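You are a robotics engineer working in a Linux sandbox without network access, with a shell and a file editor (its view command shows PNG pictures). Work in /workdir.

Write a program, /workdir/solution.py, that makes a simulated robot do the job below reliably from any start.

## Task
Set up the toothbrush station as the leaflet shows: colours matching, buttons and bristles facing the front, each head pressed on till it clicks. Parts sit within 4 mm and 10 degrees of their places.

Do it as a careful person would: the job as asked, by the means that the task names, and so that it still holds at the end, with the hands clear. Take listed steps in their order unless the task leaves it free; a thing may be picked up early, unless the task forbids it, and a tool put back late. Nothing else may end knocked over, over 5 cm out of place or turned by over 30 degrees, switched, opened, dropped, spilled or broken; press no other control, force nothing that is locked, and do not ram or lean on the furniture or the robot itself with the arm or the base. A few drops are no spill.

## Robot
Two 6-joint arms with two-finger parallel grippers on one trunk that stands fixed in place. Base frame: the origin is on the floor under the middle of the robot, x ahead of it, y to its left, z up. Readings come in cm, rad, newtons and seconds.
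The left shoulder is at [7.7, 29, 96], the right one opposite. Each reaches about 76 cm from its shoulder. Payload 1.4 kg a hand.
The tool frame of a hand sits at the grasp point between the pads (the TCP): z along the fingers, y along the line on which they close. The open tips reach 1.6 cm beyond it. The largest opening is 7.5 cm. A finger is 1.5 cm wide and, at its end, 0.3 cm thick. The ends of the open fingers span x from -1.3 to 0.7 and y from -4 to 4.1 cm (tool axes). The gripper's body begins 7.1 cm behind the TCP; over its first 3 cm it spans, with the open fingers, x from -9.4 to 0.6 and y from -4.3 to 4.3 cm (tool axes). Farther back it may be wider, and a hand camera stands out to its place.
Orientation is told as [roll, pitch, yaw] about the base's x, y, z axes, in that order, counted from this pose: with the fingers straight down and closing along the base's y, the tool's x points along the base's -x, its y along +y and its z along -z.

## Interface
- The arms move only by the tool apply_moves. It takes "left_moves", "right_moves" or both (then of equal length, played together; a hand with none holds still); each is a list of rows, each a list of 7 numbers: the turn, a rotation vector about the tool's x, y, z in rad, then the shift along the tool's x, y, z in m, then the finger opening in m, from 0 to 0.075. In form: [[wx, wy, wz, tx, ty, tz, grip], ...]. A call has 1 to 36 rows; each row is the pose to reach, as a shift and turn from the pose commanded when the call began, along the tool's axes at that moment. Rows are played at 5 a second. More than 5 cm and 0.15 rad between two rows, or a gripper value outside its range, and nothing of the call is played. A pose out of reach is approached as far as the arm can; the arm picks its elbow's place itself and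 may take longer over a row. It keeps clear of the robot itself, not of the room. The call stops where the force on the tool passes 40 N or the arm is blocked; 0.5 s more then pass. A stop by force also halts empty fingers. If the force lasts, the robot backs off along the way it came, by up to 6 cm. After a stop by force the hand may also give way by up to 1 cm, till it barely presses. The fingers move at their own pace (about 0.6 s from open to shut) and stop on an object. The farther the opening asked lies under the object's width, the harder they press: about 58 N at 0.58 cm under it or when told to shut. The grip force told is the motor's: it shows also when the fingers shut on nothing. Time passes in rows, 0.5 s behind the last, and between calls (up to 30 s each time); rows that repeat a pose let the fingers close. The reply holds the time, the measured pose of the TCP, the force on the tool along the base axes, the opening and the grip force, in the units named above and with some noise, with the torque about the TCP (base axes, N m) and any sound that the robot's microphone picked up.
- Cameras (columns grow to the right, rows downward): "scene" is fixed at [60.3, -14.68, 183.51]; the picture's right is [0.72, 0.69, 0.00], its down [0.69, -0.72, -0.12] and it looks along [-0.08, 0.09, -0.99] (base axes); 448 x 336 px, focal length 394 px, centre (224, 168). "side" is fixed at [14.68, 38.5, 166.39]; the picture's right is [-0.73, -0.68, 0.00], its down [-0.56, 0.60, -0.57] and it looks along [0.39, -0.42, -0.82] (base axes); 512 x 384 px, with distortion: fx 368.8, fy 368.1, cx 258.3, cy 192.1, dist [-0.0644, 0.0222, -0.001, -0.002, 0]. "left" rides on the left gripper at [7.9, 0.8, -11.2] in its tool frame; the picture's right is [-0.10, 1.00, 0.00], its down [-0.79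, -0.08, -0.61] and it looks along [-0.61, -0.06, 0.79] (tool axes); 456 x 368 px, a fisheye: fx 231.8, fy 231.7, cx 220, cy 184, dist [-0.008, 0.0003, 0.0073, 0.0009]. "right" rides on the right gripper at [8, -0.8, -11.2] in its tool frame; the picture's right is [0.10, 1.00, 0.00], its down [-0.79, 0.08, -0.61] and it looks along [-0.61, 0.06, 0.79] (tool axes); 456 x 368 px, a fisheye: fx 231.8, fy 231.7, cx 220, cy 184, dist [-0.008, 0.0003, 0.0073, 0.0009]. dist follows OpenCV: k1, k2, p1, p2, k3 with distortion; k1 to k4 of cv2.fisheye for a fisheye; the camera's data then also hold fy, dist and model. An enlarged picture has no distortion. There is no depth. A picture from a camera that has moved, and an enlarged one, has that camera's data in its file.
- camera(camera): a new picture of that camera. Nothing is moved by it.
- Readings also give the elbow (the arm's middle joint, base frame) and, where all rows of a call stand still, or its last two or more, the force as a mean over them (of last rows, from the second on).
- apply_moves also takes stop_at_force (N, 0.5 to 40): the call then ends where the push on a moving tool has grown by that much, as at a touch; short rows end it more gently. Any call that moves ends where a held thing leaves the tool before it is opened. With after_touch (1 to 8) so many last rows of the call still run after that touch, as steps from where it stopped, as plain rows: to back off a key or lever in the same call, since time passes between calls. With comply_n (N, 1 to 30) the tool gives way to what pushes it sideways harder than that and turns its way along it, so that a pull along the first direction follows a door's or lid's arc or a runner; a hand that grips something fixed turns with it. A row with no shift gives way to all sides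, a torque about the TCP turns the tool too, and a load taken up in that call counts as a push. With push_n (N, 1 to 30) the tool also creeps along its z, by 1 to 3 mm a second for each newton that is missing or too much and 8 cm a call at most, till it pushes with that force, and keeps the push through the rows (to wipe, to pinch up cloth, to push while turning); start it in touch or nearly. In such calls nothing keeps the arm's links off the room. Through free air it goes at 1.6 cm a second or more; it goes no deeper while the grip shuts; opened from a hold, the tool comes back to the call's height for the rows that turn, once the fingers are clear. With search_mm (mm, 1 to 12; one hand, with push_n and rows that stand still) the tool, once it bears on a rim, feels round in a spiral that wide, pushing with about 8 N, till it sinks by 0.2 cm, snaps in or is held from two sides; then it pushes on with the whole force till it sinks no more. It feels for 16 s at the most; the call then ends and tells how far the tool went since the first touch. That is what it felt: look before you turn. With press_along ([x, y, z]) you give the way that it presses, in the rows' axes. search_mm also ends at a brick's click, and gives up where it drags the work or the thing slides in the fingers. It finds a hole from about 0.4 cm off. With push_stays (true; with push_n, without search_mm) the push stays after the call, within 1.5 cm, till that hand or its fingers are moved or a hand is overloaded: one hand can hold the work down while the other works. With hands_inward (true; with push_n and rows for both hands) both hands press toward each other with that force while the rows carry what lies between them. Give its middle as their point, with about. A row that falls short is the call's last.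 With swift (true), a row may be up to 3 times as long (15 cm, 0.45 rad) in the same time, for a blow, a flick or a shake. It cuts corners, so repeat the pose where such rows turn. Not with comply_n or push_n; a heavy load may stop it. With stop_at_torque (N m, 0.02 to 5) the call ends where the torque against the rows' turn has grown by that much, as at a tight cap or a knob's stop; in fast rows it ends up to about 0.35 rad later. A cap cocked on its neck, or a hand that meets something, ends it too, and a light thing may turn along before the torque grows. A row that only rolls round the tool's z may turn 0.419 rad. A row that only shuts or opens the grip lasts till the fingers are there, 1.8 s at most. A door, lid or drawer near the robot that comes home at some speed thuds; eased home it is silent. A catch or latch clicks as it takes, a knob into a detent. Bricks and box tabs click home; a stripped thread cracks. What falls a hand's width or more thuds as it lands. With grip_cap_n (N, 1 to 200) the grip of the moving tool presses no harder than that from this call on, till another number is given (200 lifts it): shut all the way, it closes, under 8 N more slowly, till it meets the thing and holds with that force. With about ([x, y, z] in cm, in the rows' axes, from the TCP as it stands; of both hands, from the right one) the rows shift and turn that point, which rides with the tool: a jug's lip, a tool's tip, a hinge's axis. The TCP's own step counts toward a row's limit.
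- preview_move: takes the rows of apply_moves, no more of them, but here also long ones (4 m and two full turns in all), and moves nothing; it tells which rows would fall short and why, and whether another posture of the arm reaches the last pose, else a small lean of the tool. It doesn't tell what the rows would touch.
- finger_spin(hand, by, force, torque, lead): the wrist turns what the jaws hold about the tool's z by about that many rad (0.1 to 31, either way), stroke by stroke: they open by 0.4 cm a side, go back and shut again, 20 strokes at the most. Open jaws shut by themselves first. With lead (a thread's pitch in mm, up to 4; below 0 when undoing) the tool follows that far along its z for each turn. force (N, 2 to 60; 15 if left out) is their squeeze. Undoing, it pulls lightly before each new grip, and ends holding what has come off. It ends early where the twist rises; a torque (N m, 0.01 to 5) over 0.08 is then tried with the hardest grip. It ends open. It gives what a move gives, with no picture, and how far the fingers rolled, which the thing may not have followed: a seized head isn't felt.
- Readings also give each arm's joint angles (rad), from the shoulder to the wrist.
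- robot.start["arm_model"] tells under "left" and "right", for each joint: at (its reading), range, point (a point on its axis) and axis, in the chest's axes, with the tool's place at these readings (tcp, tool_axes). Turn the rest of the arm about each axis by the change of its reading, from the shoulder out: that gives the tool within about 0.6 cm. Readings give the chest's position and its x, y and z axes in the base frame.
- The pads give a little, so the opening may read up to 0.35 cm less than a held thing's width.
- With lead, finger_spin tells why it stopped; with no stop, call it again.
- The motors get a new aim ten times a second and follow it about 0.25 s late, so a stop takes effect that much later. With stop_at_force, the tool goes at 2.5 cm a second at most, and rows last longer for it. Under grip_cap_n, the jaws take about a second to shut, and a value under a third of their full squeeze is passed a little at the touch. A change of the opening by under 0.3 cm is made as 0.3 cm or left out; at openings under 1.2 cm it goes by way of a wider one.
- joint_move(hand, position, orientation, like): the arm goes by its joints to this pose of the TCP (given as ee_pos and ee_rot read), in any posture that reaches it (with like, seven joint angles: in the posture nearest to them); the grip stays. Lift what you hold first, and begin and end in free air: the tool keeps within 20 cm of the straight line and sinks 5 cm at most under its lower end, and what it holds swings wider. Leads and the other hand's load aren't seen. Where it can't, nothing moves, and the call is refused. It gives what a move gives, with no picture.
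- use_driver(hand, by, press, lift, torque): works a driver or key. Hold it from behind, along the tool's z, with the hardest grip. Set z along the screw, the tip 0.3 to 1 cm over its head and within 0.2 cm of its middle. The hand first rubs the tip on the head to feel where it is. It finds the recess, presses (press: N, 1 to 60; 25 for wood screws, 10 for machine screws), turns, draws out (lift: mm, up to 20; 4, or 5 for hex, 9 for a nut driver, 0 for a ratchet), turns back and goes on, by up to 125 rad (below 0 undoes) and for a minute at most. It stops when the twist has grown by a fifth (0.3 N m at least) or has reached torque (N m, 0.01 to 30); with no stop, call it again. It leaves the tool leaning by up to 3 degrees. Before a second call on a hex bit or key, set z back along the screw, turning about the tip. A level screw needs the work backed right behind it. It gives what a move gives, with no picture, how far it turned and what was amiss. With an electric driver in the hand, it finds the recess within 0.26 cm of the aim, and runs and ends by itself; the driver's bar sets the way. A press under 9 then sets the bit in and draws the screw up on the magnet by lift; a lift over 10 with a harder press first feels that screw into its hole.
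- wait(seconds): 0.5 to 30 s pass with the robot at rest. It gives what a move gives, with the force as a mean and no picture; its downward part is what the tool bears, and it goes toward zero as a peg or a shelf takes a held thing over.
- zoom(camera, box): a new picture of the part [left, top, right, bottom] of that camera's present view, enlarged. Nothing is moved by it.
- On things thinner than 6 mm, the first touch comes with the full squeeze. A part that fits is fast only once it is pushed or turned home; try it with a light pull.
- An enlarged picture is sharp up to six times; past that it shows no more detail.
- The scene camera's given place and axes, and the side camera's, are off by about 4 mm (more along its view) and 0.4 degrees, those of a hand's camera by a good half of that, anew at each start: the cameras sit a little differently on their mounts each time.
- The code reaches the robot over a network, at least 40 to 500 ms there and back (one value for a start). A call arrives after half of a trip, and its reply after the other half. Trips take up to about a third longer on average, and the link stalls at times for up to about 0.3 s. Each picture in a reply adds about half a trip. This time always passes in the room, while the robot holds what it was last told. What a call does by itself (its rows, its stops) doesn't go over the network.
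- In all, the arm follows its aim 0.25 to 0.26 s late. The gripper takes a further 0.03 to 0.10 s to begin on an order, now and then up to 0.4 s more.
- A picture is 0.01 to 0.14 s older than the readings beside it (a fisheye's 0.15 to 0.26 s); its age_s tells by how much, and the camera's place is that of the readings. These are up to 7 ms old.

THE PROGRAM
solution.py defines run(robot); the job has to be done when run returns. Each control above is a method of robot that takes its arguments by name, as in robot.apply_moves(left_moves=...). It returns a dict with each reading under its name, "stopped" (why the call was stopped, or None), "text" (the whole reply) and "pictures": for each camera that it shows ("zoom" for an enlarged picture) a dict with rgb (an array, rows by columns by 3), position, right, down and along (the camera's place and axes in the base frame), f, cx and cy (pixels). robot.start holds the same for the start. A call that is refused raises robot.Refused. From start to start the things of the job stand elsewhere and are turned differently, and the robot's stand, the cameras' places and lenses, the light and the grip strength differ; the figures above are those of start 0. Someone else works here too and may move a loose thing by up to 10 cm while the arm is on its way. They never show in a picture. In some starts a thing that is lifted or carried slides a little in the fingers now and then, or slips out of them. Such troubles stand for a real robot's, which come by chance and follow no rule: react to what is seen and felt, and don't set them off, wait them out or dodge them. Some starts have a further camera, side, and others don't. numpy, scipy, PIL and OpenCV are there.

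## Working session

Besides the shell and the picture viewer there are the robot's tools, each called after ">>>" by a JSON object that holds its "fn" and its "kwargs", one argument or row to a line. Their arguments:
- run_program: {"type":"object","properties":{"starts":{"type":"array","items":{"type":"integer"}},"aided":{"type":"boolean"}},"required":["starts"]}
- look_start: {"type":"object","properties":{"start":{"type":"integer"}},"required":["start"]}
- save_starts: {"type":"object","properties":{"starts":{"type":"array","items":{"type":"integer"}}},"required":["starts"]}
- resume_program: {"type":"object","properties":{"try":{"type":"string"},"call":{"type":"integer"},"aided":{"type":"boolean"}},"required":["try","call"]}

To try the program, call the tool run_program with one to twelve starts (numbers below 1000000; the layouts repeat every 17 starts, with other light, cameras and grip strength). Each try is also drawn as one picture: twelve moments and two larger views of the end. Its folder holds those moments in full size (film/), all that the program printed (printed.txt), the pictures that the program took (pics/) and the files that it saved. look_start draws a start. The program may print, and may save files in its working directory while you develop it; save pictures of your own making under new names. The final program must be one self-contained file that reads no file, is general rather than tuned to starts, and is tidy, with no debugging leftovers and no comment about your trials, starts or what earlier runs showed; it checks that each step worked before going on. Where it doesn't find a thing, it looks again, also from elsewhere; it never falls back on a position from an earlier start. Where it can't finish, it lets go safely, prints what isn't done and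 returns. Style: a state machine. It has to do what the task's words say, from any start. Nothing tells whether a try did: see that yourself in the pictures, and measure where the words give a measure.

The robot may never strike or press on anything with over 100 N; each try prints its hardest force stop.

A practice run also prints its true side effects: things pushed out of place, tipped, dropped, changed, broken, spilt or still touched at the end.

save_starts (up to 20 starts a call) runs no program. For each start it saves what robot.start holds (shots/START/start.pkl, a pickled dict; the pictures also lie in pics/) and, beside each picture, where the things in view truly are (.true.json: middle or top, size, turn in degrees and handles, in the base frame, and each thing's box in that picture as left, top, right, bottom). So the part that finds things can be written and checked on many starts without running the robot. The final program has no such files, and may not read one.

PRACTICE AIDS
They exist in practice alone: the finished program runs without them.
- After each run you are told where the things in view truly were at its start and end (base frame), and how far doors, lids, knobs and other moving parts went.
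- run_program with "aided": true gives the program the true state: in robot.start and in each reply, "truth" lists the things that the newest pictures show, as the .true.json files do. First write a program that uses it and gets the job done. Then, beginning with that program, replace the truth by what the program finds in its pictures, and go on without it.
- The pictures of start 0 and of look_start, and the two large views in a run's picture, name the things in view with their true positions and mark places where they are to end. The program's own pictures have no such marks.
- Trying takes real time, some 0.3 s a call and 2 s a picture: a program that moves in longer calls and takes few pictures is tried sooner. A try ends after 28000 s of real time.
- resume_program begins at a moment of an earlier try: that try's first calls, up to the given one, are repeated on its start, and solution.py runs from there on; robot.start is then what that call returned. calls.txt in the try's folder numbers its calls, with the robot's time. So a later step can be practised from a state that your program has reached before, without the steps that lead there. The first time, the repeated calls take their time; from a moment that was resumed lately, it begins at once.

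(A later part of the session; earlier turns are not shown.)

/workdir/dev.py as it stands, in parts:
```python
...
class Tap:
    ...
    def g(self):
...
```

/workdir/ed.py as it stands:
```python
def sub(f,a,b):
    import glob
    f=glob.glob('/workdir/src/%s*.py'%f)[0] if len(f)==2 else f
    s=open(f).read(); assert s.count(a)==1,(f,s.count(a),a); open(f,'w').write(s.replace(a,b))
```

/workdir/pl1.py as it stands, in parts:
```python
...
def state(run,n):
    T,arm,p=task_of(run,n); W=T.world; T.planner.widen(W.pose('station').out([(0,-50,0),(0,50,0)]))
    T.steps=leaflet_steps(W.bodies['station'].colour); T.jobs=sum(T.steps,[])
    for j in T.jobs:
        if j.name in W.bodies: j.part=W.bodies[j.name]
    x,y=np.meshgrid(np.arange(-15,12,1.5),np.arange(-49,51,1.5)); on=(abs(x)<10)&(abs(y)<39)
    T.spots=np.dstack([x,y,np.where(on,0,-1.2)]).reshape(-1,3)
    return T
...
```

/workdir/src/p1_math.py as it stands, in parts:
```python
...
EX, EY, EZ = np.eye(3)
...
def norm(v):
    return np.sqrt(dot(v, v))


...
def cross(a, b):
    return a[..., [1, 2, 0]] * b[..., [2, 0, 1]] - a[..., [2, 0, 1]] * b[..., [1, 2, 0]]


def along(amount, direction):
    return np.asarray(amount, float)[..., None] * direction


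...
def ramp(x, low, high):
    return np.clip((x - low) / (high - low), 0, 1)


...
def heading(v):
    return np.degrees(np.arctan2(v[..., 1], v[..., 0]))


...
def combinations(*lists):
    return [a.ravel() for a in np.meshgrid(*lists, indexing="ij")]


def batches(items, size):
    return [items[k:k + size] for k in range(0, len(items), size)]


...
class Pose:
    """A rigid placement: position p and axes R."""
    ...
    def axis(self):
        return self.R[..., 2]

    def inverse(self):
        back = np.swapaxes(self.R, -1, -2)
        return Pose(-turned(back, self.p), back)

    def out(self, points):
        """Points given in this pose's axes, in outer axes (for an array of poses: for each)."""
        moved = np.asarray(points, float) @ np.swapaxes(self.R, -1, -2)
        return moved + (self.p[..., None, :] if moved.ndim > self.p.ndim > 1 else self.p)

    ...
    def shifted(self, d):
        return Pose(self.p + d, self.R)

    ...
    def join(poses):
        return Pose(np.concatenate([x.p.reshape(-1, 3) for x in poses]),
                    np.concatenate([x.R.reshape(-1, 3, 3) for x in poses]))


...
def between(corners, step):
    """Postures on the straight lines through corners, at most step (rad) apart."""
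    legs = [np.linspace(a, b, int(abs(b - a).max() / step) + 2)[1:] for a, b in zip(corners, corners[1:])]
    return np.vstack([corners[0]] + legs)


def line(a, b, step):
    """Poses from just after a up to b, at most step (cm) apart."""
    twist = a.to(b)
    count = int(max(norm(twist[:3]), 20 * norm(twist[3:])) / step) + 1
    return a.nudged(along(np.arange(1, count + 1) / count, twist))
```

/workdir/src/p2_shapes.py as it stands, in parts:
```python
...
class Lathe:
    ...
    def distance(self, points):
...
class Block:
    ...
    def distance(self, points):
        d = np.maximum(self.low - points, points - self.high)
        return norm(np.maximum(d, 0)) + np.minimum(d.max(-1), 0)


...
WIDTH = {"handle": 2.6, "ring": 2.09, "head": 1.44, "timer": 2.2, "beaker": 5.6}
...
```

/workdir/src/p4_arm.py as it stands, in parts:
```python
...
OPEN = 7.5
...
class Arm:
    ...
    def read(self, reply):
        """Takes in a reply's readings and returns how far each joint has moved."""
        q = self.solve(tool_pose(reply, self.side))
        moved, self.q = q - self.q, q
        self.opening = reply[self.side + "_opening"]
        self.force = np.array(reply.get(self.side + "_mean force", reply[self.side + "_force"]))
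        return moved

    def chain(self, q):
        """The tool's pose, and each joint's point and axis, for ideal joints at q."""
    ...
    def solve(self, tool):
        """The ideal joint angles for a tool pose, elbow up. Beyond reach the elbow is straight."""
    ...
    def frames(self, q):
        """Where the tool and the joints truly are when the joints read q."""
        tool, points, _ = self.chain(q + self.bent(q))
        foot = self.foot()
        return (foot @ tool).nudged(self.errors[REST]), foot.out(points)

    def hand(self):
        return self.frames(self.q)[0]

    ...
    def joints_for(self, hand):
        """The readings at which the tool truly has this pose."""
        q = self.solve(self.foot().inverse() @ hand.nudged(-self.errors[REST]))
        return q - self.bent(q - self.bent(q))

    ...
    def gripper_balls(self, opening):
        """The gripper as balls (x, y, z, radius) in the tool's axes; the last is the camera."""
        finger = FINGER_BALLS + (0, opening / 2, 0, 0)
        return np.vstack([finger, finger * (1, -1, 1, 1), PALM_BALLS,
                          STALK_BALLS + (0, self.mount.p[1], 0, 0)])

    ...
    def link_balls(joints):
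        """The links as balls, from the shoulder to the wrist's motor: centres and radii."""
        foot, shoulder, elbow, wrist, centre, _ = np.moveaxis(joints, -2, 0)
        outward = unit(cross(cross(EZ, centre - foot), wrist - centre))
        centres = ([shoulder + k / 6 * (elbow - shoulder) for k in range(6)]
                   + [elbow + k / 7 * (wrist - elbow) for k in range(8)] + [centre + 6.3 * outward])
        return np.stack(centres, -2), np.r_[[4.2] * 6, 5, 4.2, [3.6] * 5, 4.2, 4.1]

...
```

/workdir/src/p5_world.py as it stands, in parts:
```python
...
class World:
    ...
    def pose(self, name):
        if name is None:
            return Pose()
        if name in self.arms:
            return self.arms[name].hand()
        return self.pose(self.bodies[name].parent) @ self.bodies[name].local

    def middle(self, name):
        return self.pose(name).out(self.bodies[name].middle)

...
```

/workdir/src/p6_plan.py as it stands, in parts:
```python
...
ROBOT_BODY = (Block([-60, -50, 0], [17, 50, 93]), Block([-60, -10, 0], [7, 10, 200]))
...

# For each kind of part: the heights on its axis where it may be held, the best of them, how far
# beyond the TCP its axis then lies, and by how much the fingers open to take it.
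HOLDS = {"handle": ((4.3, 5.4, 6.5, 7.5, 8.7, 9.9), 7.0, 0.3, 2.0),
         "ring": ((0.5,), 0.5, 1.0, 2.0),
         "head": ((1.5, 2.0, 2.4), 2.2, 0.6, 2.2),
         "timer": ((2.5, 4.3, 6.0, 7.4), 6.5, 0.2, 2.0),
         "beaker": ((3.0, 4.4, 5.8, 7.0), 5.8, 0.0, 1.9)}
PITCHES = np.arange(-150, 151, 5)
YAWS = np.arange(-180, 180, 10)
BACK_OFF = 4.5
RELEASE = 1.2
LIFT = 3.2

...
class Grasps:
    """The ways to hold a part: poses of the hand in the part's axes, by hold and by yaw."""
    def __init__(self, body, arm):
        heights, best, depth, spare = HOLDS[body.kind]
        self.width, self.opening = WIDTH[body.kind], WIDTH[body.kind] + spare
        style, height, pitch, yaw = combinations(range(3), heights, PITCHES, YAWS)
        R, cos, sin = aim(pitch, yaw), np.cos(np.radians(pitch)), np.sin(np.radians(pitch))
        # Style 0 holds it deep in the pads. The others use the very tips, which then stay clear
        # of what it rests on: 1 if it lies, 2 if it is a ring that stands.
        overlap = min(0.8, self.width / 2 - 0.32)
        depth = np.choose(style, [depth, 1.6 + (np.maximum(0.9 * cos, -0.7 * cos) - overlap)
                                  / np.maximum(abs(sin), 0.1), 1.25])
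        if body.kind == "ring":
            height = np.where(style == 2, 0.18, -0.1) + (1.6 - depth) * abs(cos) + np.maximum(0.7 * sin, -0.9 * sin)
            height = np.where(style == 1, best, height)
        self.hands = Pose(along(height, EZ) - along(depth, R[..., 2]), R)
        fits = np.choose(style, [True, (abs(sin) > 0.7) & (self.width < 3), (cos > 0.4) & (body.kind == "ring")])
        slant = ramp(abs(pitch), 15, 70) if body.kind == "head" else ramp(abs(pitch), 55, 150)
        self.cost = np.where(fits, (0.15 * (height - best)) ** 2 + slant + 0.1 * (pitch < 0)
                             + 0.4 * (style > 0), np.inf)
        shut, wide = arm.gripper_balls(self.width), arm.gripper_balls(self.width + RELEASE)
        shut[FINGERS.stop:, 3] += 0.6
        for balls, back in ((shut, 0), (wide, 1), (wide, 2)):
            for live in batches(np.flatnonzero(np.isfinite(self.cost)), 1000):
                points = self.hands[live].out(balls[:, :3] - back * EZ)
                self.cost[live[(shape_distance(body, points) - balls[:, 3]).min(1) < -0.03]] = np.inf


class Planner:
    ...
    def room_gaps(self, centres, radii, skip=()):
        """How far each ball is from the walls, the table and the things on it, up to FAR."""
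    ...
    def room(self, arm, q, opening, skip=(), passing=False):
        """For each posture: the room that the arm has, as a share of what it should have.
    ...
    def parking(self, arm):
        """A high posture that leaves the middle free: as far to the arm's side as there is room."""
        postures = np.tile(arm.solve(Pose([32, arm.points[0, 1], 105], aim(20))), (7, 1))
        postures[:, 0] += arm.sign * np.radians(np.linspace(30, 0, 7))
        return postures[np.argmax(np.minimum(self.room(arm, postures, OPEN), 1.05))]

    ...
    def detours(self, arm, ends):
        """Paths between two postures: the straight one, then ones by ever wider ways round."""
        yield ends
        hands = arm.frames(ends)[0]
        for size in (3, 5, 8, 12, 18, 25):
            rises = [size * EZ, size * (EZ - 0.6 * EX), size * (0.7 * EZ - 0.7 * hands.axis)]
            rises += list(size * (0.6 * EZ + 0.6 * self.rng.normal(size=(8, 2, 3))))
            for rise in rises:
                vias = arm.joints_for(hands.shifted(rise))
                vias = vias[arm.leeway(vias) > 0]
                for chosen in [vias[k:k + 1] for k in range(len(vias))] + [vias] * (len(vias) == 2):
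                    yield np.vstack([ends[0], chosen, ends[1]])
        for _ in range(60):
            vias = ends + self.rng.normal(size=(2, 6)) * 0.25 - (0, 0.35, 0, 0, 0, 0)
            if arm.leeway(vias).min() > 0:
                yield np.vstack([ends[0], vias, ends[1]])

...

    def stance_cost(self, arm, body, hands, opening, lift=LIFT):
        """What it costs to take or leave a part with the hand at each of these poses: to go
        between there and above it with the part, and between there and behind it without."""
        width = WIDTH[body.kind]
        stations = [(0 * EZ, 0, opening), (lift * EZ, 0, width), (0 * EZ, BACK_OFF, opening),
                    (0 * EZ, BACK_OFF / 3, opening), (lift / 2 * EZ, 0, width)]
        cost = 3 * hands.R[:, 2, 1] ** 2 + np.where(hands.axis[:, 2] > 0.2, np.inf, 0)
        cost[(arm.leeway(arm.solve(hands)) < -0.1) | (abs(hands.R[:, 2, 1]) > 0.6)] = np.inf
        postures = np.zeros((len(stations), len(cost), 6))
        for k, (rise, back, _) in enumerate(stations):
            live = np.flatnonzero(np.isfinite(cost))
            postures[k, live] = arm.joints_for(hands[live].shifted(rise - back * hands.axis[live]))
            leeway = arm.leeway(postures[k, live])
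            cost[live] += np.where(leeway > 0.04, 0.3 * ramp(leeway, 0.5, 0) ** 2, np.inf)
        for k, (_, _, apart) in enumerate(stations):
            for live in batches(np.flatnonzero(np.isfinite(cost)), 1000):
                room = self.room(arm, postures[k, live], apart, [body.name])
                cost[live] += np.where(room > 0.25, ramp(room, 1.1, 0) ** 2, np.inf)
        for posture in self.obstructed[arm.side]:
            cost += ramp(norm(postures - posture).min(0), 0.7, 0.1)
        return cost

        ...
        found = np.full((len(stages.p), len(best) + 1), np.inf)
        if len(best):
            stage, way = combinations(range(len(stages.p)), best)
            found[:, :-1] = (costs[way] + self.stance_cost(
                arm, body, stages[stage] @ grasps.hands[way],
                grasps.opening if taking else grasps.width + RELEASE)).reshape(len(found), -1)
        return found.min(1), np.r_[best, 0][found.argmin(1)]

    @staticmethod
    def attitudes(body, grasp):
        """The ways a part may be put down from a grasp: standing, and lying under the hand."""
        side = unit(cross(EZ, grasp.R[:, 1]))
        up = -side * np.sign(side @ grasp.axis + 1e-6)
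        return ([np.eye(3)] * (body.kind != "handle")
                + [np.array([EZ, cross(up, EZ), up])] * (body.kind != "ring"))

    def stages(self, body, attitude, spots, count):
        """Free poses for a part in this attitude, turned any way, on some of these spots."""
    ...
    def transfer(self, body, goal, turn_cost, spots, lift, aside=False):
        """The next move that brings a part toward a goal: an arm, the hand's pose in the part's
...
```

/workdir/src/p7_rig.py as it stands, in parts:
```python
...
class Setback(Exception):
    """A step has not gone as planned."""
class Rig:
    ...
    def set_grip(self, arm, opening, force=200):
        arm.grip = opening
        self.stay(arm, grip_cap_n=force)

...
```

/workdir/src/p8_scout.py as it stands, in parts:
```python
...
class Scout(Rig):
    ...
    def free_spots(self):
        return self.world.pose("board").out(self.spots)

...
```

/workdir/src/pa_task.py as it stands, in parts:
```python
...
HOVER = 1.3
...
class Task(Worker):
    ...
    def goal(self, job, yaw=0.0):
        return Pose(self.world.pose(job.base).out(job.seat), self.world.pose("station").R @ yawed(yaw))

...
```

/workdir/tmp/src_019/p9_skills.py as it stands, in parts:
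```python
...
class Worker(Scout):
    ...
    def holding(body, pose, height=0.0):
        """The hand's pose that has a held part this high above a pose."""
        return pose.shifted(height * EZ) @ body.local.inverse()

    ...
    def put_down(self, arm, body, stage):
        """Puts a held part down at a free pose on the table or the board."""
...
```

```bash
cd /workdir && for s in 16 19 22; do grep -v "^      off" runs/023_start$s/log.txt | grep -B7 -A9 "no clear path" | cut -c1-150; echo ======; done
```

```text
v053 #187 l f434 hand 0.12 0.12 *station:0.00/0/0 *pH:0.97/1/210 tH:1.00/1/140 pH d[-0.2 -0.2 -0. ] T[-1 -1  0] yaw 0/1 tilt 0/0
v054 #188 r f666 hand 0.03 0.03 *station:0.99/1/157 board:1.00/1/57 *pH:0.92/2/106 tH:0.95/1/64 yH:0.85/1/54 pH d[1.2 0.1 0.4] T[ 0 -1  1] yaw 0/1 til
   misfit [0.11 0.04 0.08] [ 1.09 -0.01  0.35] doubt 0.48  True
== PLAN #188  cpu89 real435
   plan yH left h5.5 p75 y0 None
== FETCH #188 yH cpu90 real438
  #189 t415 r n23 d43.26 g7.50  [ 28.52 -42.72 105.24] F [ 1.1 -0.4  0.1] op 7.5 0.2   
!!!! SETBACK there is no clear path for the left arm
== RECOVER #189 yH cpu94 real447
  #190 t420 l n4 d0.00 g3.80  [43.46  3.63 83.64] F [ 0.  -0.4 -1.7] op 3.81 0.1   
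  #191 t423 l n9 d4.57 g3.80  [40.79  3.51 87.38] F [ 0.7 -1.2 -1.3] op 3.81 0.1   
  #192 t425 r n4 d0.00 g7.50  [ 28.48 -42.71 105.23] F [0.6 0.1 0. ] op 7.5 0.0   
== PLAN #192  cpu94 real450
   plan yH left h9.9 p90 y10 None
== FETCH #192 yH cpu95 real454
  #193 t433 l n21 d30.41 g4.60  [49.31 32.27 81.54] F [-2.4 -0.3 -1. ] op 4.62 0.0   
  #194 t435 r n1 d0.00 g0.00 {'seconds': 0.7} [ 28.44 -42.71 105.21] F [-0.6  0.3  0.3] op 7.5 0.0   
--
  #503 t1000 r n2 d0.06 g3.64  [ 52.69 -25.69  78.77] F [-0.1  0.   0.7] op 3.6 0.1   
  #504 t1001 r n2 d0.00 g0.00 {'grip_cap_n': 200} [ 52.75 -25.71  78.83] F [-1.9  1.   1.8] op 1.14 58.1   
  #505 t1004 r n7 d3.27 g0.00  [ 52.77 -25.72  81.8 ] F [ 0.2  0.1 -1.8] op 1.14 57.9   
  #506 t1005 r n1 d0.00 g0.00 {'seconds': 0.7} [ 52.78 -25.72  81.82] F [ 0.1  0.1 -0.3] op 1.14 57.9   
v114 #507 r f683 hand 0.09 0.09 *head-p:0.97/7/64 timer:1.00/2/23 head-p d[-0.2  0.2 -0.7] T[ 3 -1  0] yaw 10/10 tilt 1/3
   held [-1.35  0.49  3.46] planned [-1.34  0.49  3.4 ] [-0.1  -0.31 -0.04]
== CARRY #507 head-p cpu146 real849
!!!! SETBACK there is no clear path for the right arm
== RECOVER #507 head-p cpu146 real849
  #508 t1008 l n4 d0.00 g2.64  [ 28.43  16.94 105.01] F [-0.2 -0.8 -0.1] op 2.64 0.0   
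  #509 t1010 r n4 d0.00 g0.00  [ 52.8  -25.74  81.87] F [ 0.2  0.4 -0.9] op 1.14 57.8   
  #510 t1013 r n9 d4.48 g0.00  [ 52.8  -25.74  86.27] F [ 0.  -0.3 -1.7] op 1.14 58.0   
== CARRY #510 head-p cpu146 real852
== STAGE #510 head-p cpu146 real852
  #511 t1015 r n5 d4.88 g0.00  [ 50.56 -26.03  82.1 ] F [ 0.  -0.9  1.3] op 1.14 57.8   
  #512 t1017 r n1 d0.00 g0.00 {'seconds': 0.7} [ 50.58 -26.04  82.11] F [-0.3  0.1  1.6] op 1.14 58.0   
v115 #513 r f420 hand 0.13 0.22 board:1.00/1/20 *head-p:0.94/6/36 timer:1.00/1/17 head-p d[-0.3 -0.8  0.6] T[1 0 0] yaw -8/-2 tilt 2/3
======
  #487 t919 r n1 d0.00 g0.00 {'seconds': 0.7} [ 31.17 -36.67 105.25] F [ 1.5 -0.1  1.2] op 7.51 0.1   
v114 #488 l f420 hand 0.11 0.06 station:0.92/2/116 board:1.00/1/19 *pH:0.78/1/134 tH:0.82/1/142 yH:0.77/1/107 ring-t:0.91/2/11 ring-p:1.00/0/6 ring-y:
    pH True (array([0.08, 0.03, 0.2 ]), array([-1.2, -1.2]))
== PLAN #488  cpu146 real806
   plan head-y right h2.8 p50 y-10 None
== FETCH #488 head-y cpu147 real807
  #489 t925 l n8 d19.26 g2.64  [ 28.51  17.04 105.04] F [-0.1  0.5 -1.6] op 2.7 0.1   
!!!! SETBACK there is no clear path for the right arm
== RECOVER #489 head-y cpu147 real808
  #490 t926 l n4 d0.00 g2.64  [ 28.53  17.07 105.14] F [-1.8  1.6 -1.7] op 2.7 0.0   
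  #491 t928 r n4 d0.00 g7.50  [ 31.14 -36.67 105.24] F [-0.3 -0.6  0.2] op 7.51 0.0   
== PLAN #491  cpu147 real809
   plan head-y left h3.4 p55 y-20 None
== FETCH #491 head-y cpu149 real812
  #492 t933 l n16 d45.67 g3.64  [ 49.27 -14.51  80.36] F [-1.4  2.3  0.5] op 3.6 0.0   
  #493 t935 r n1 d0.00 g0.00 {'seconds': 0.7} [ 31.12 -36.68 105.23] F [0.7 0.3 0.5] op 7.51 0.0   
v115 #494 l f774 hand 0.11 0.10 board:1.00/0/19 *head-y:0.94/1/156 timer:0.62/1/26 head-y d[-0. -0. -0.] T[2 0 0] yaw 10/10 tilt 0/0
======
  #542 t1040 r n2 d0.52 g3.64  [ 48.9  -16.21  77.08] F [-0.2 -0.6 -1.4] op 3.6 0.0   
  #543 t1042 r n2 d0.00 g0.00 {'grip_cap_n': 200} [ 48.87 -16.24  77.06] F [1.9 0.7 0. ] op 1.3 55.6   
  #544 t1044 r n7 d3.18 g0.00  [ 48.8  -16.27  80.36] F [ 0.4 -0.4 -1.1] op 1.3 55.3   
  #545 t1046 r n1 d0.00 g0.00 {'seconds': 0.7} [ 48.79 -16.27  80.37] F [ 0.   0.6 -1.2] op 1.3 55.5   
v123 #546 r f615 hand 0.00 0.00 *head-y:0.98/1/44 head-y d[-0.   0.1  0.3] T[1 1 2] yaw 10/10 tilt 1/0
   held [-0.4   0.06  2.32] planned [-0.42  0.07  2.42] [-0.01 -0.    0.8 ]
== CARRY #546 head-y cpu150 real866
!!!! SETBACK there is no clear path for the right arm
== RECOVER #546 head-y cpu150 real866
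  #547 t1049 l n4 d0.00 g2.64  [ 28.39  16.72 104.79] F [-1.2 -0.4  0. ] op 2.69 0.1   
  #548 t1050 r n4 d0.00 g0.00  [ 48.81 -16.27  80.4 ] F [-0.1 -0.7 -1.3] op 1.3 55.4   
  #549 t1053 r n9 d4.61 g0.00  [ 48.73 -16.24  84.83] F [ 0.5  0.1 -1.2] op 1.3 54.9   
== CARRY #549 head-y cpu150 real869
== STAGE #549 head-y cpu150 real869
  #550 t1056 r n9 d5.11 g0.00  [ 50.86 -16.64  80.43] F [-1.4 -1.8  0.6] op 1.3 54.9   
  #551 t1058 r n1 d0.00 g0.00 {'seconds': 0.7} [ 50.86 -16.65  80.43] F [-1.7 -1.8  0.5] op 1.3 55.5   
v124 #552 r f373 hand 0.07 0.12 board:1.00/1/25 *head-y:0.94/1/32 head-y d[0.  0.2 0.8] T[1 1 1] yaw -28/-28 tilt 0/1
======
```

```bash
cd /workdir && cat ed.py && python3 - <<'EOF'
from ed import sub
sub('p6','postures[:, 0] += arm.sign * np.radians(np.linspace(30, 0, 7))','postures[:, 0] += arm.sign * arm.axes[0, 2] * np.radians(np.linspace(30, 0, 7))')
EOF
cat > pl3.py <<'EOF'
from pl1 import *
T=state('23:16',54); W=T.world; P=T.planner
for a in T.arms.values(): print(a.side,a.axes[0],a.chain(P.parking(a))[0].p)
j=[j for j in T.jobs if j.name=='yellow handle'][0]; arm,g,st=P.transfer(j.part,T.goal(j),j.turn_cost,T.free_spots(),j.clear+HOVER)
other=P.other(arm); other.q=P.parking(other)
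q=arm.joints_for(W.pose(j.name)@g@Pose(-BACK_OFF*EZ)); print(arm.side,arm.q,q,P.room(arm,np.array([arm.q,q]),4.6,passing=True),P.room(arm,np.array([arm.q,q]),4.6))
print(arm.hand().p,arm.frames(q)[0].p)
ends=np.array([arm.q,q]); first,last=P.room(arm,ends,4.6,passing=True)
for n,corners in enumerate(P.detours(arm,ends)):
    path = between(corners, 0.03)
    tools = arm.chain(path)[0]
    way = np.r_[0, np.cumsum(norm(np.diff(tools.p, axis=0)))]
    least = np.minimum(first + 0.06 * way, last + 0.06 * (way[-1] - way)) - 0.08
    r=P.room(arm, path, 4.6, passing=True)-np.minimum(least, 0.9)
    k=np.flatnonzero(r<0)
    if n%9==0 or not len(k): print(n,len(corners),'%.2f'%r.min(),len(k) and (way[k[0]].round(1),way[k[-1]].round(1),way[-1].round(1),tools.p[r.argmin()]))
    if not len(k): break
EOF
python3 pl3.py
```

```text
def sub(f,a,b):
    import glob
    f=glob.glob('/workdir/src/%s*.py'%f)[0] if len(f)==2 else f
    s=open(f).read(); assert s.count(a)==1,(f,s.count(a),a); open(f,'w').write(s.replace(a,b))
left [ 0.  0. -1.] [ 30.43  38.87 105.  ]
right [0. 0. 1.] [ 29.56 -41.   105.  ]
left [ 0.86  0.62  2.36 -1.06  2.4   0.33] [-0.09  1.13  0.83  1.44  1.53 -0.08] [0.77 1.07] [0.87 1.2 ]
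[42.93  3.89 83.16] [45.63 32.87 81.59]
0 2 -2.53 (np.float64(1.6), np.float64(38.3), np.float64(39.9), array([52.51, 11.83, 76.32]))
9 4 -2.16 (np.float64(2.0), np.float64(35.7), np.float64(42.5), array([52.04, 12.53, 77.67]))
18 3 -2.55 (np.float64(2.1), np.float64(40.9), np.float64(42.9), array([51.99, 12.25, 79.06]))
27 4 -2.07 (np.float64(2.2), np.float64(21.8), np.float64(49.2), array([53.07, 13.42, 82.39]))
36 3 -2.21 (np.float64(1.4), np.float64(26.7), np.float64(45.1), array([50.88, 14.24, 77.68]))
45 3 -2.19 (np.float64(1.4), np.float64(25.7), np.float64(49.7), array([50.71, 12.46, 78.75]))
54 3 -2.10 (np.float64(1.2), np.float64(50.7), np.float64(52.3), array([48.18, 15.03, 77.59]))
63 3 -1.88 (np.float64(0.7), np.float64(49.7), np.float64(51.7), array([46.84, 15.79, 82.67]))
72 3 -1.88 (np.float64(1.3), np.float64(31.5), np.float64(64.2), array([46.88, 16.01, 79.28]))
81 3 -2.57 (np.float64(2.2), np.float64(38.6), np.float64(41.3), array([48.27, 11.37, 73.82]))
90 3 -2.44 (np.float64(1.4), np.float64(48.8), np.float64(50.5), array([52.53,  7.4 , 78.63]))
99 3 -1.84 (np.float64(1.5), np.float64(12.3), np.float64(90.6), array([46.76,  1.33, 85.27]))
108 3 -2.70 (np.float64(1.5), np.float64(59.6), np.float64(61.5), array([54.96, 12.45, 73.73]))
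117 4 -2.28 (np.float64(1.3), np.float64(46.3), np.float64(68.3), array([51.9 , 11.43, 80.63]))
126 4 -0.59 (np.float64(2.1), np.float64(26.7), np.float64(85.4), array([ 55.34,   8.18, 104.07]))
135 4 -0.29 (np.float64(2.9), np.float64(7.4), np.float64(103.0), array([45.95,  3.9 , 88.97]))
144 4 -1.45 (np.float64(4.0), np.float64(98.0), np.float64(99.5), array([43.57, 30.2 , 79.4 ]))
```

```bash
cd /workdir && cp -r src tmp/src_023 && python3 - <<'EOF'
from ed import sub
# holds
sub('p6','''# For each kind of part: the heights on its axis where it may be held, the best of them, how far
# beyond the TCP its axis then lies, and by how much the fingers open to take it.
HOLDS = {"handle": ((4.3, 5.4, 6.5, 7.5, 8.7, 9.9), 7.0, 0.3, 2.0),
         "ring": ((0.5,), 0.5, 1.0, 2.0),
         "head": ((1.5, 2.0, 2.4), 2.2, 0.6, 2.2),
         "timer": ((2.5, 4.3, 6.0, 7.4), 6.5, 0.2, 2.0),
         "beaker": ((3.0, 4.4, 5.8, 7.0), 5.8, 0.0, 1.9)}
''','''# For each kind of part: the heights on its axis where it may be held, the best of them, and how
# far beyond the TCP its axis then lies.
HOLDS = {"handle": ((4.3, 5.4, 6.5, 7.5, 8.7, 9.9), 7.0, 0.3),
         "ring": ((0.5,), 0.5, 1.0),
         "head": ((0.8, 1.5, 2.0, 2.4, 3.1, 3.8), 2.2, 0.6),
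         "timer": ((1.0, 2.5, 4.3, 6.0, 7.4), 6.5, 0.2),
         "beaker": ((1.6, 3.0, 4.4, 5.8, 7.0), 5.8, 0.0)}
''')
sub('p6','RELEASE = 1.2\n','SPARE = 1.2\n')
sub('p6','''        heights, best, depth, spare = HOLDS[body.kind]
        self.width, self.opening = WIDTH[body.kind], WIDTH[body.kind] + spare
''','''        (heights, best, depth), width = HOLDS[body.kind], WIDTH[body.kind]
''')
sub('p6','min(0.8, self.width / 2 - 0.32)','min(0.8, width / 2 - 0.32)')
sub('p6','(self.width < 3)','(width < 3)')
sub('p6','''        slant = ramp(abs(pitch), 15, 70) if body.kind == "head" else ramp(abs(pitch), 55, 150)
        self.cost = np.where(fits, (0.15 * (height - best)) ** 2 + slant + 0.1 * (pitch < 0)
                             + 0.4 * (style > 0), np.inf)
        shut, wide = arm.gripper_balls(self.width), arm.gripper_balls(self.width + RELEASE)
''','''        cost = (0.15 * (height - best)) ** 2 + 0.1 * (pitch < 0) + 0.4 * (style > 0)
        if body.kind == "head":
            cost += ramp(abs(pitch), 15, 70) + 1.5 * (abs(height - 2) > 1)
        else:
            cost += ramp(abs(pitch), 55, 150)
        self.cost = np.where(fits, cost, np.inf)
        shut, wide = arm.gripper_balls(width), arm.gripper_balls(width + SPARE)
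''')
# detours
sub('p6','''                vias = arm.joints_for(hands.shifted(rise))
                vias = vias[arm.leeway(vias) > 0]
                for chosen in [vias[k:k + 1] for k in range(len(vias))] + [vias] * (len(vias) == 2):
                    yield np.vstack([ends[0], chosen, ends[1]])
''','''                first, last = hands.shifted(rise)
                vias = arm.joints_for(Pose.join([first, line(first, last, 9)]))
                vias = vias[arm.leeway(vias) > 0]
                for chosen in (vias[:1], vias[-1:], vias[[0, -1]], vias) if len(vias) else ():
                    yield np.vstack([ends[0], chosen, ends[1]])
''')
s=open('src/p6_plan.py').read()
a=s.index('    def stance_cost'); b=s.index('    @staticmethod\n    def attitudes')
s=s[:a]+'''    def stance_cost(self, arm, body, hands, lift=LIFT):
        """What it costs to take or leave a part with the hand at each of these poses: to go
        between there and above it with the part, and between there and behind it without."""
        stations = [(0, 0, SPARE), (lift, 0, 0), (0, BACK_OFF, SPARE), (0, BACK_OFF / 3, SPARE), (lift / 2, 0, 0)]
        cost = 3 * hands.R[:, 2, 1] ** 2 + np.where(hands.axis[:, 2] > 0.2, np.inf, 0)
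        cost[(arm.leeway(arm.solve(hands)) < -0.1) | (abs(hands.R[:, 2, 1]) > 0.6)] = np.inf
        postures = np.zeros((len(stations), len(cost), 6))
        for k, (rise, back, _) in enumerate(stations):
            live = np.flatnonzero(np.isfinite(cost))
            postures[k, live] = arm.joints_for(hands[live].shifted(rise * EZ - back * hands.axis[live]))
            leeway = arm.leeway(postures[k, live])
            cost[live] += np.where(leeway > 0.04, 0.3 * ramp(leeway, 0.5, 0) ** 2, np.inf)
        for k, (_, _, spare) in enumerate(stations):
            for live in batches(np.flatnonzero(np.isfinite(cost)), 1000):
                room = self.room(arm, postures[k, live], WIDTH[body.kind] + spare, [body.name])
                cost[live] += np.where(room > 0.25, ramp(room, 1.1, 0) ** 2, np.inf)
        for posture in self.obstructed[arm.side]:
            cost += ramp(norm(postures - posture).min(0), 0.7, 0.1)
        return cost

    def opening(self, arm, body, hand):
        """How far to open the fingers to take a part: generously, if there is room."""
        postures = arm.joints_for(hand.shifted(along([0, -1.5, -3], hand.axis)))
        openings = np.minimum(WIDTH[body.kind] + SPARE + np.array([1.0, 0.5, 0]), OPEN)
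        return max(openings, key=lambda opening: min(self.room(arm, postures, opening, [body.name]).min(), 0.5))

    def ways_to_hold(self, body, arm):
        if (body.kind, arm.side) not in self.grasps:
            self.grasps[body.kind, arm.side] = Grasps(body, arm)
        return self.grasps[body.kind, arm.side]

    def grasp_costs(self, arm, body, pose, lift=LIFT):
        """The cost of each way to hold a part at this pose, by hold and by yaw."""
        grasps = self.ways_to_hold(body, arm)
        cost, live = grasps.cost / 2, np.flatnonzero(np.isfinite(grasps.cost))
        cost[live] += self.stance_cost(arm, body, pose @ grasps.hands[live], lift)
        return cost.reshape(-1, len(YAWS))

    def goal_costs(self, body, goal, turn_cost, lift):
        """For each arm: the cost of each way to hold a part that is to be left at a goal.
        turn_cost says what it costs, by YAWS, to leave it turned there."""
        straight = [self.grasp_costs(arm, body, goal, lift) for arm in self.world.arms.values()]
        return [np.min([np.roll(costs, -yaw // 10, 1) + extra for yaw, extra in zip(YAWS, turn_cost)], 0)
                for costs in straight]

    def staging_costs(self, arm, body, stages, costs):
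        """For each of some poses of a part: the cheapest way to hold it there, with its cost."""
        grasps, costs = self.ways_to_hold(body, arm), costs.flatten()
        live, balls = np.flatnonzero(np.isfinite(costs)), arm.gripper_balls(WIDTH[body.kind] + SPARE)
        hands = stages[0] @ grasps.hands[live]
        lowest = (hands.out(balls[:, :3])[..., 2] - balls[:, 3]).min(1) - stages[0].out(body.skin)[:, 2].min()
        costs[live] += np.where((hands.axis[:, 2] < -0.3) & (lowest > 0.15), 6 * hands.R[:, 2, 1] ** 2, np.inf)
        jumbled = costs + self.rng.uniform(0, 0.7, len(costs))
        best = np.argsort(jumbled)[:min(14, np.isfinite(costs).sum())]
        found = np.full((len(stages.p), len(best) + 1), np.inf)
        if len(best):
            stage, way = combinations(range(len(stages.p)), best)
            found[:, :-1] = (costs[way] + self.stance_cost(arm, body, stages[stage] @ grasps.hands[way])).reshape(
                len(found), -1)
        return found.min(1), np.r_[best, 0][found.argmin(1)]

'''+s[b:]
a=s.index('    @staticmethod\n    def edge_cost')
s=s[:a]+'''    def best_stage(self, body, stages, costs, spots, leave):
        """The cost and the index of the best stage: one that is near, from which the part will not
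        roll toward the table's edge, and from which a hand can take it to its goal."""
        middles, roll = stages.out(body.middle), 8 * cross(stages.axis, EZ)
        rolled = norm(((middles + np.array([roll, -roll]))[:, :, None] - spots)[..., :2]).min(2).max(0)
        costs = costs + 0.15 * np.maximum(rolled - 1, 0) + 0.008 * norm(middles - self.world.middle(body.name))
        order = np.argsort(costs)[:min(150, np.isfinite(costs).sum())]
        if not len(order):
            return np.inf, 0
        onward = np.min([self.staging_costs(arm, body, stages[order], at_goal)[0]
                         for arm, at_goal in zip(self.world.arms.values(), leave)], 0)
        costs = costs[order] + np.minimum(onward, np.min(leave) + DEAD_END)
        return costs.min(), order[costs.argmin()]

    def transfer(self, body, leave, spots, aside=False):
        """The next move that brings a part toward a goal with the costs leave: an arm, the hand's
        pose in the part's axes, and where to put it down on the way (None: at the goal, unless
        it is to go aside). None if there is no such move."""
        arms = list(self.world.arms.values())
        take = [self.grasp_costs(arm, body, self.world.pose(body.name)) for arm in arms]
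        options = [(np.inf if aside else (a + b).min(), arm, (a + b).argmin(), None)
                   for arm, a, b in zip(arms, take, leave)]
        if min(option[0] for option in options) > 2.5:
            for arm, costs in zip(arms, take):
                options += self.staged_options(arm, body, costs, leave, spots) if costs.min() < np.inf else []
        cost, arm, way, stage = min(options, key=lambda option: option[0])
        return (arm, self.ways_to_hold(body, arm).hands[way], stage) if cost < np.inf else None

    def staged_options(self, arm, body, take, leave, spots):
        """Moves that put a part down, standing or lying, on its way to the goal."""
        for attitude in self.attitudes(body, self.ways_to_hold(body, arm).hands[take.argmin()]):
            stages = self.stages(body, attitude, spots, 250)
            if len(stages.p):
                costs, ways = self.staging_costs(arm, body, stages, take)
                cost, best = self.best_stage(body, stages, costs, spots, leave)
                yield 1.5 + cost, arm, ways[best], stages[best]

    def resting_place(self, arm, body, leave, spots):
        """A free pose in which the arm can put down the part that it holds, or None."""
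        grasp, options = body.local.inverse(), [(np.inf, None)]
        for attitude in self.attitudes(body, grasp):
            stages = self.stages(body, attitude, spots, 300)
            costs = np.min([self.stance_cost(arm, body, stages.shifted(gap * EZ) @ grasp) + 5 * gap
                            for gap in (0, 0.5, 1.0, 2.0, 4.0)], 0)
            if np.isfinite(costs).any():
                cost, best = self.best_stage(body, stages, costs, spots, [np.minimum(x, x + 0) for x in leave])
                options.append((cost, stages[best]))
        return min(options, key=lambda option: option[0])[1]
'''
open('src/p6_plan.py','w').write(s)
EOF
grep -n "RELEASE\b\|HOLDS\|transfer\|resting_place\|stance_cost" src/p[79a]*.py src/p8*.py
```

```text
src/p9_skills.py:22:        self.travel(arm, arm.joints_for(hand(BACK_OFF)), WIDTH[body.kind] + HOLDS[body.kind][3])
src/p9_skills.py:34:            self.set_grip(arm, WIDTH[body.kind] + HOLDS[body.kind][3])
src/p9_skills.py:134:        self.set_grip(arm, WIDTH[body.kind] + RELEASE)
src/pa_task.py:20:    RELEASE = enum.auto()
src/pa_task.py:202:            move = self.planner.transfer(job.part, self.goal(job), job.turn_cost, self.free_spots(), job.clear + HOVER)
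src/pa_task.py:228:                move = self.planner.transfer(other.part, self.goal(other), other.turn_cost,
src/pa_task.py:259:            stopover = self.planner.resting_place(self.arm, self.job.part, self.free_spots())
src/pa_task.py:268:        costs = job.turn_cost + self.planner.stance_cost(
src/pa_task.py:269:            arm, job.part, self.holding(job.part, self.goal(job, YAWS)), WIDTH[job.kind] + RELEASE, job.clear + HOVER)
src/pa_task.py:310:            return State.RELEASE
src/pa_task.py:325:        return State.RELEASE
src/pa_task.py:358:            place = load and self.planner.resting_place(arm, load, self.free_spots())
```

```bash
cd /workdir && python3 - <<'EOF'
from ed import sub
sub('p6','LIFT = 3.2\n','LIFT = 3.2\nDEAD_END = 20.0\n')
sub('p6','''        onward = np.min([self.staging_costs(arm, body, stages[order], at_goal)[0]
                         for arm, at_goal in zip(self.world.arms.values(), leave)], 0)
        costs = costs[order] + np.minimum(onward, np.min(leave) + DEAD_END)
''','''        costs = costs[order] + np.min([self.staging_costs(arm, body, stages[order], at_goal)[0]
                                       for arm, at_goal in zip(self.world.arms.values(), leave)], 0, initial=DEAD_END)
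''')
sub('p6','if min(option[0] for option in options) > 2.5:','if aside or (min(option[0] for option in options) > 2.5 and np.min(leave) < np.inf):')
sub('p6','+ 5 * gap','+ 2 * DEAD_END * gap')
sub('p6','[np.minimum(x, x + 0) for x in leave]','leave')
sub('p9','''        planned = hand()
''','''        planned = hand()
        opening = self.planner.opening(arm, body, planned)
''')
sub('p9','arm.joints_for(hand(BACK_OFF)), WIDTH[body.kind] + HOLDS[body.kind][3])','arm.joints_for(hand(BACK_OFF)), opening)')
sub('p9','self.set_grip(arm, WIDTH[body.kind] + HOLDS[body.kind][3])','self.set_grip(arm, opening)')
sub('p9','+ RELEASE','+ SPARE')
sub('pa','self.planner.transfer(job.part, self.goal(job), job.turn_cost, self.free_spots(), job.clear + HOVER)','self.planner.transfer(job.part, self.goal_costs(job), self.free_spots())')
sub('pa','''                move = self.planner.transfer(other.part, self.goal(other), other.turn_cost,
                                             spots[norm(spots - place) > 22], other.clear + HOVER, aside=True)
''','''                move = self.planner.transfer(other.part, self.goal_costs(other), spots[norm(spots - place) > 22], True)
''')
sub('pa','''        stopover, self.stopover = self.stopover, None
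        if stopover is None:
            stopover = self.planner.resting_place(self.arm, self.job.part, self.free_spots())
        if stopover is None:
            raise Setback("there is no place for the %s" % self.job.name)
        self.put_down(self.arm, self.job.part, stopover)
''','''        job, stopover, self.stopover = self.job, self.stopover, None
        stopover = stopover or self.planner.resting_place(self.arm, job.part, self.goal_costs(job), self.free_spots())
        if stopover is None:
            raise Setback("there is no place for the %s" % job.name)
        self.put_down(self.arm, job.part, stopover)
''')
sub('pa','self.holding(job.part, self.goal(job, YAWS)), WIDTH[job.kind] + RELEASE, job.clear + HOVER)','self.holding(job.part, self.goal(job, YAWS)), job.clear + HOVER)')
sub('pa','resting_place(arm, load, self.free_spots())','resting_place(arm, load, [], self.free_spots())')
sub('pa','''    def found(self, job):
''','''    def goal_costs(self, job):
        if job.base not in self.world.bodies:
            return []
        return self.planner.goal_costs(job.part, self.goal(job), job.turn_cost, job.clear + HOVER)

    def found(self, job):
''')
EOF
cat > pl4.py <<'EOF'
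from pl1 import *
import time
def show(T,j):
    t=time.process_time(); P=T.planner; m=P.transfer(j.part,T.goal_costs(j),T.free_spots())
    if not m: print(j.name,'NONE'); return
    arm,G,st=m; print(j.name,arm.side,'h%.1f p%.0f y%.0f'%(G.p[2],np.degrees(np.arctan2(norm(G.axis[:2]),-G.axis[2])),heading(G.R[:,1])-90),st and (st.p,st.axis),'open',P.opening(arm,j.part,T.world.pose(j.name)@G),'%.1fs'%(time.process_time()-t))
    return m
if __name__=='__main__':
    T=state('23:30',154); show(T,T.steps[2][0])
    T=state('23:28',86); print(T.world.middle('yellow handle')); show(T,[j for j in T.jobs if j.name=='yellow handle'][0])
    T=state('23:28',40)
    for j in T.steps[0]+T.steps[3]+T.steps[4]: show(T,j)
EOF
python3 pl4.py; sed -i 's/P.transfer(j.part,T.goal(j),j.turn_cost,T.free_spots(),j.clear+HOVER)/P.transfer(j.part,T.goal_costs(j),T.free_spots())/' pl3.py; python3 pl3.py | tail -2
```

```text
head for the teal handle left h1.6 p120 y90 (array([ 41.12, -12.17,  75.85]), array([ 0.98, -0.19,  0.  ])) open 3.6399999999999997 6.0s
[45.6  59.77 75.35]
yellow handle left h5.7 p135 y20 (array([33.38, 19.01, 75.29]), array([ 0.38, -0.92,  0.  ])) open 4.8 4.4s
teal handle left h5.3 p95 y0 (array([37.03, 40.58, 75.03]), array([ 0.12, -0.99,  0.  ])) open 4.8 4.2s
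pink handle left h5.4 p90 y0 (array([35.89, 28.32, 75.04]), array([ 0.28, -0.96,  0.  ])) open 4.8 1.7s
288 4 -0.21 (np.float64(2.8), np.float64(29.6), np.float64(63.6), array([43.56,  2.27, 88.92]))
297 4 -5.00 (np.float64(1.8), np.float64(109.0), np.float64(111.2), array([42.9 , 13.19, 70.74]))Traceback (most recent call last):
  File "/workdir/pl4.py", line 12, in <module>
    for j in T.steps[0]+T.steps[3]+T.steps[4]: show(T,j)
                                               ~~~~^^^^^
  File "/workdir/pl4.py", line 4, in show
    t=time.process_time(); P=T.planner; m=P.transfer(j.part,T.goal_costs(j),T.free_spots())
                                          ~~~~~~~~~~^^^^^^^^^^^^^^^^^^^^^^^^^^^^^^^^^^^^^^^
  File "/workdir/src/p6_plan.py", line 286, in transfer
    take = [self.grasp_costs(arm, body, self.world.pose(body.name)) for arm in arms]
                                        ~~~~~~~~~~~~~~~^^^^^^^^^^^
  File "/workdir/src/p5_world.py", line 102, in pose
    return self.pose(self.bodies[name].parent) @ self.bodies[name].local
                     ~~~~~~~~~~~^^^^^^
KeyError: 'yellow handle'
```

```bash
cd /workdir && cat > pl5.py <<'EOF'
from pl1 import *
T=state('23:16',54); W=T.world; P=T.planner; arm=T.arms['left']
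other=P.other(arm); other.q=P.parking(other)
h=arm.hand(); print(h.axis,h.R[:,0],arm.limits)
for way in (EZ,EZ-0.6*EX,0.7*EZ-0.7*h.axis,-h.axis):
    q=arm.joints_for(h.shifted(along([0,1,2,3,5,8,12,18,25],way)))
    print(way,P.room(arm,q,4.6,passing=True),arm.leeway(q))
q=arm.joints_for(h.shifted(3*EZ-2*h.axis))[None]
hands,j=arm.frames(q); b=arm.gripper_balls(4.6); L,r=arm.link_balls(j); c=np.vstack([L[0],hands.out(b[:,:3])[0]]); rr=np.r_[r,b[:,3]]
g=P.room_gaps(c,rr); print(c[g.argmin()],g.min(),g.argmin())
for B in ROBOT_BODY: g=B.distance(c)-rr; g[:7]=9; print(c[g.argmin()],g.min(),g.argmin())
EOF
python3 pl5.py
```

```text
[ 0.97  0.02 -0.23] [-0.23 -0.02 -0.97] [[-2.58  3.02]
 [-1.54  2.06]
 [ 0.03  3.05]
 [-1.54  1.54]
 [ 0.03  3.11]
 [-2.06  2.06]]
[0. 0. 1.] [0.77 0.86 0.99 1.07 1.07 1.07 1.07 1.07 1.07] [0.48 0.52 0.56 0.6  0.68 0.7  0.7  0.7  0.71]
[-0.6  0.   1. ] [ 0.77  0.69  0.68  0.76  1.07  1.07  1.07  0.69 -0.01] [0.48 0.51 0.55 0.6  0.62 0.59 0.53 0.44 0.33]
[-0.68 -0.01  0.86] [ 0.77  0.65  0.59  0.61  0.85  1.07  1.07 -0.72 -0.52] [0.48 0.51 0.54 0.58 0.61 0.57 0.51 0.4  0.28]
[-0.97 -0.02  0.23] [ 0.77  0.5   0.25  0.03 -0.28 -0.58 -0.92 -3.42 -5.53] [0.48 0.48 0.49 0.5  0.54 0.51 0.41 0.26 0.1 ]
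[ 6.73 27.99 95.94] 3.0 0
[21.6   9.07 97.68] 2.356898400151903 13
[ 14.77  17.23 116.49] 6.412759590900142 7
```

```bash
cd /workdir && sed -i 's/if n%9==0 or not len(k): print(n,len(corners)/if len(corners)>4 and r.min()>-1 or not len(k): print(n,len(corners),corners[1:-1][[0,-1]].round(1).tolist()/' pl3.py && python3 pl3.py | sed 's/np.float64//g'
```

```text
left [ 0.  0. -1.] [ 30.43  38.87 105.  ]
right [0. 0. 1.] [ 29.56 -41.   105.  ]
left [ 0.86  0.62  2.36 -1.06  2.4   0.33] [-0.01  1.12  0.82  1.46  1.68  0.04] [0.77 1.07] [0.87 1.2 ]
[42.93  3.89 83.16] [45.82 31.98 82.25]
8 7 [[0.9, 0.5, 2.4, -0.9, 2.4, 0.4], [-0.0, 1.0, 1.0, 1.5, 1.7, 0.0]] -0.15 ((0.7), (3.8), (36.3), array([42.05,  3.69, 86.05]))
12 6 [[0.9, 0.5, 2.4, -1.0, 2.4, 0.4], [0.1, 0.6, 1.5, 0.9, 1.7, 0.2]] -0.35 ((0.7), (15.2), (34.1), array([43.73, 12.32, 85.9 ]))
36 6 [[0.9, 0.5, 2.4, -1.0, 2.4, 0.4], [0.1, 0.6, 1.5, 0.9, 1.7, 0.2]] -0.51 ((0.8), (15.5), (33.0), array([44.02, 12.27, 84.63]))
52 7 [[0.9, 0.4, 2.4, -0.8, 2.5, 0.4], [-0.0, 0.9, 1.0, 1.5, 1.7, 0.0]] -0.12 ((0.7), (3.9), (40.9), array([42.21,  3.58, 85.93]))
56 6 [[0.9, 0.4, 2.4, -0.9, 2.5, 0.4], [0.2, 0.6, 1.4, 1.0, 1.7, 0.2]] -0.24 ((0.7), (5.5), (38.0), array([41.38,  3.56, 86.4 ]))
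64 6 [[0.9, 0.4, 2.5, -0.9, 2.5, 0.4], [0.2, 0.7, 1.5, 0.9, 1.7, 0.2]] -0.33 ((0.7), (6.2), (35.7), array([41.36,  4.24, 86.15]))
68 7 [[0.9, 0.4, 2.2, -0.6, 2.5, 0.4], [-0.0, 1.0, 0.9, 1.4, 1.7, 0.0]] -0.25 ((20.6), (22.9), (46.3), array([43.87, 12.23, 88.75]))
80 7 [[0.7, 0.4, 2.5, -1.1, 2.3, 0.3], [0.0, 1.0, 1.0, 1.3, 1.7, 0.1]] -0.91 ((1.8), (11.6), (32.0), array([44.65, 11.98, 86.21]))
84 6 [[0.9, 0.3, 2.5, -0.9, 2.4, 0.4], [0.2, 0.7, 1.3, 1.1, 1.7, 0.2]] -0.28 ((0.7), (6.4), (38.6), array([41.62,  4.51, 86.19]))
88 6 [[0.8, 0.5, 2.5, -1.1, 2.3, 0.3], [0.1, 0.5, 1.6, 0.9, 1.7, 0.1]] -0.55 ((1.5), (10.0), (32.7), array([43.92, 11.53, 85.39]))
92 6 [[0.9, 0.3, 2.3, -0.7, 2.4, 0.3], [0.1, 0.6, 1.4, 1.1, 1.7, 0.2]] -0.52 ((10.0), (18.5), (41.1), array([44.9 , 12.25, 90.94]))
96 7 [[1.0, 0.2, 2.4, -0.7, 2.5, 0.4], [-0.0, 0.8, 1.1, 1.5, 1.7, 0.0]] -0.07 ((1.4), (3.4), (47.9), array([42.26,  3.4 , 86.06]))
100 6 [[1.0, 0.3, 2.5, -0.7, 2.5, 0.4], [0.2, 0.6, 1.3, 1.1, 1.7, 0.2]] -0.19 ((0.7), (4.8), (44.7), array([41.49,  3.35, 86.45]))
104 7 [[0.9, 0.7, 2.2, -1.0, 2.4, 0.3], [-0.1, 0.7, 1.2, 1.5, 1.7, -0.0]] -0.94 ((1.3), (16.2), (51.5), array([44.62,  1.91, 82.41]))
108 7 [[1.0, 0.4, 2.1, -0.6, 2.5, 0.4], [0.1, 0.7, 1.2, 1.5, 1.7, 0.1]] -0.26 ((1.7), (5.3), (51.8), array([43.54,  1.95, 85.97]))
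136 6 [[0.9, 0.2, 2.3, -0.6, 2.4, 0.3], [0.1, 0.6, 1.2, 1.2, 1.7, 0.2]] -0.01 ((3.5), (4.2), (48.4), array([43.87,  3.31, 87.06]))
140 6 [[1.0, 0.0, 2.4, -0.4, 2.6, 0.5], [0.2, 0.3, 1.6, 1.1, 1.7, 0.2]] -0.03 ((1.4), (2.7), (52.9), array([42.67,  3.27, 85.46]))
144 6 [[1.1, 0.1, 2.5, -0.5, 2.6, 0.5], [0.2, 0.6, 1.1, 1.3, 1.7, 0.2]] -0.13 ((0.7), (4.3), (54.6), array([41.95,  3.13, 85.98]))
160 8 [[1.0, 0.0, 2.1, -0.1, 2.5, 0.4], [-0.0, 1.1, 0.9, 1.3, 1.7, 0.0]] -0.57 ((3.1), (62.4), (65.2), array([46.07, 32.75, 78.64]))
172 6 [[1.0, 0.4, 2.0, -0.4, 2.5, 0.4], [0.2, 0.5, 1.3, 1.2, 1.7, 0.3]] -0.34 ((1.8), (4.8), (55.6), array([43.59,  1.65, 85.78]))
176 7 [[0.7, -0.0, 2.7, -0.8, 2.2, 0.2], [0.3, 1.1, 1.0, 1.3, 1.6, 0.3]] -0.09 ((2.8), (28.1), (44.4), array([42.9 , 17.15, 82.21]))
180 6 [[0.9, 0.1, 2.1, -0.3, 2.4, 0.3], [0.1, 0.6, 0.9, 1.5, 1.7, 0.2]] -0.41 ((2.6), (8.1), (60.1), array([44.44,  2.72, 89.5 ]))
184 6 [[1.1, -0.1, 2.3, -0.0, 2.7, 0.6], [0.2, 0.1, 1.6, 1.3, 1.7, 0.2]] -0.32 ((18.3), (21.9), (67.0), array([ 33.5 ,   3.5 , 100.62]))
196 6 [[0.8, 0.3, 2.7, -1.1, 2.4, 0.3], [0.5, 0.5, 1.3, 1.3, 1.7, 0.5]] -0.72 ((0.7), (9.7), (47.2), array([39.31,  8.97, 86.81]))
212 6 [[0.9, 0.1, 2.8, -1.0, 2.4, 0.3], [0.0, 0.5, 1.4, 0.8, 1.6, 0.0]] -0.49 ((0.7), (12.0), (46.6), array([40.75,  6.49, 86.51]))
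216 8 [[1.1, 0.6, 2.0, -0.5, 2.6, 0.5], [0.0, -0.0, 1.6, 1.3, 1.7, 0.1]] -0.30 ((1.3), (13.5), (80.8), array([38.27, -7.12, 86.91]))
224 5 [[0.8, 0.0, 1.9, -0.0, 2.4, 0.3], [0.3, 0.3, 1.1, 1.2, 1.8, 0.3]] -0.98 ((2.0), (11.8), (70.6), array([45.09,  1.98, 89.94]))
228 5 [[1.3, -0.2, 2.0, 0.5, 2.8, 0.8], [0.6, -0.2, 1.6, 1.3, 1.9, 0.5]] -0.91 ((19.2), (33.9), (81.2), array([ 28.63,   4.18, 108.52]))
```

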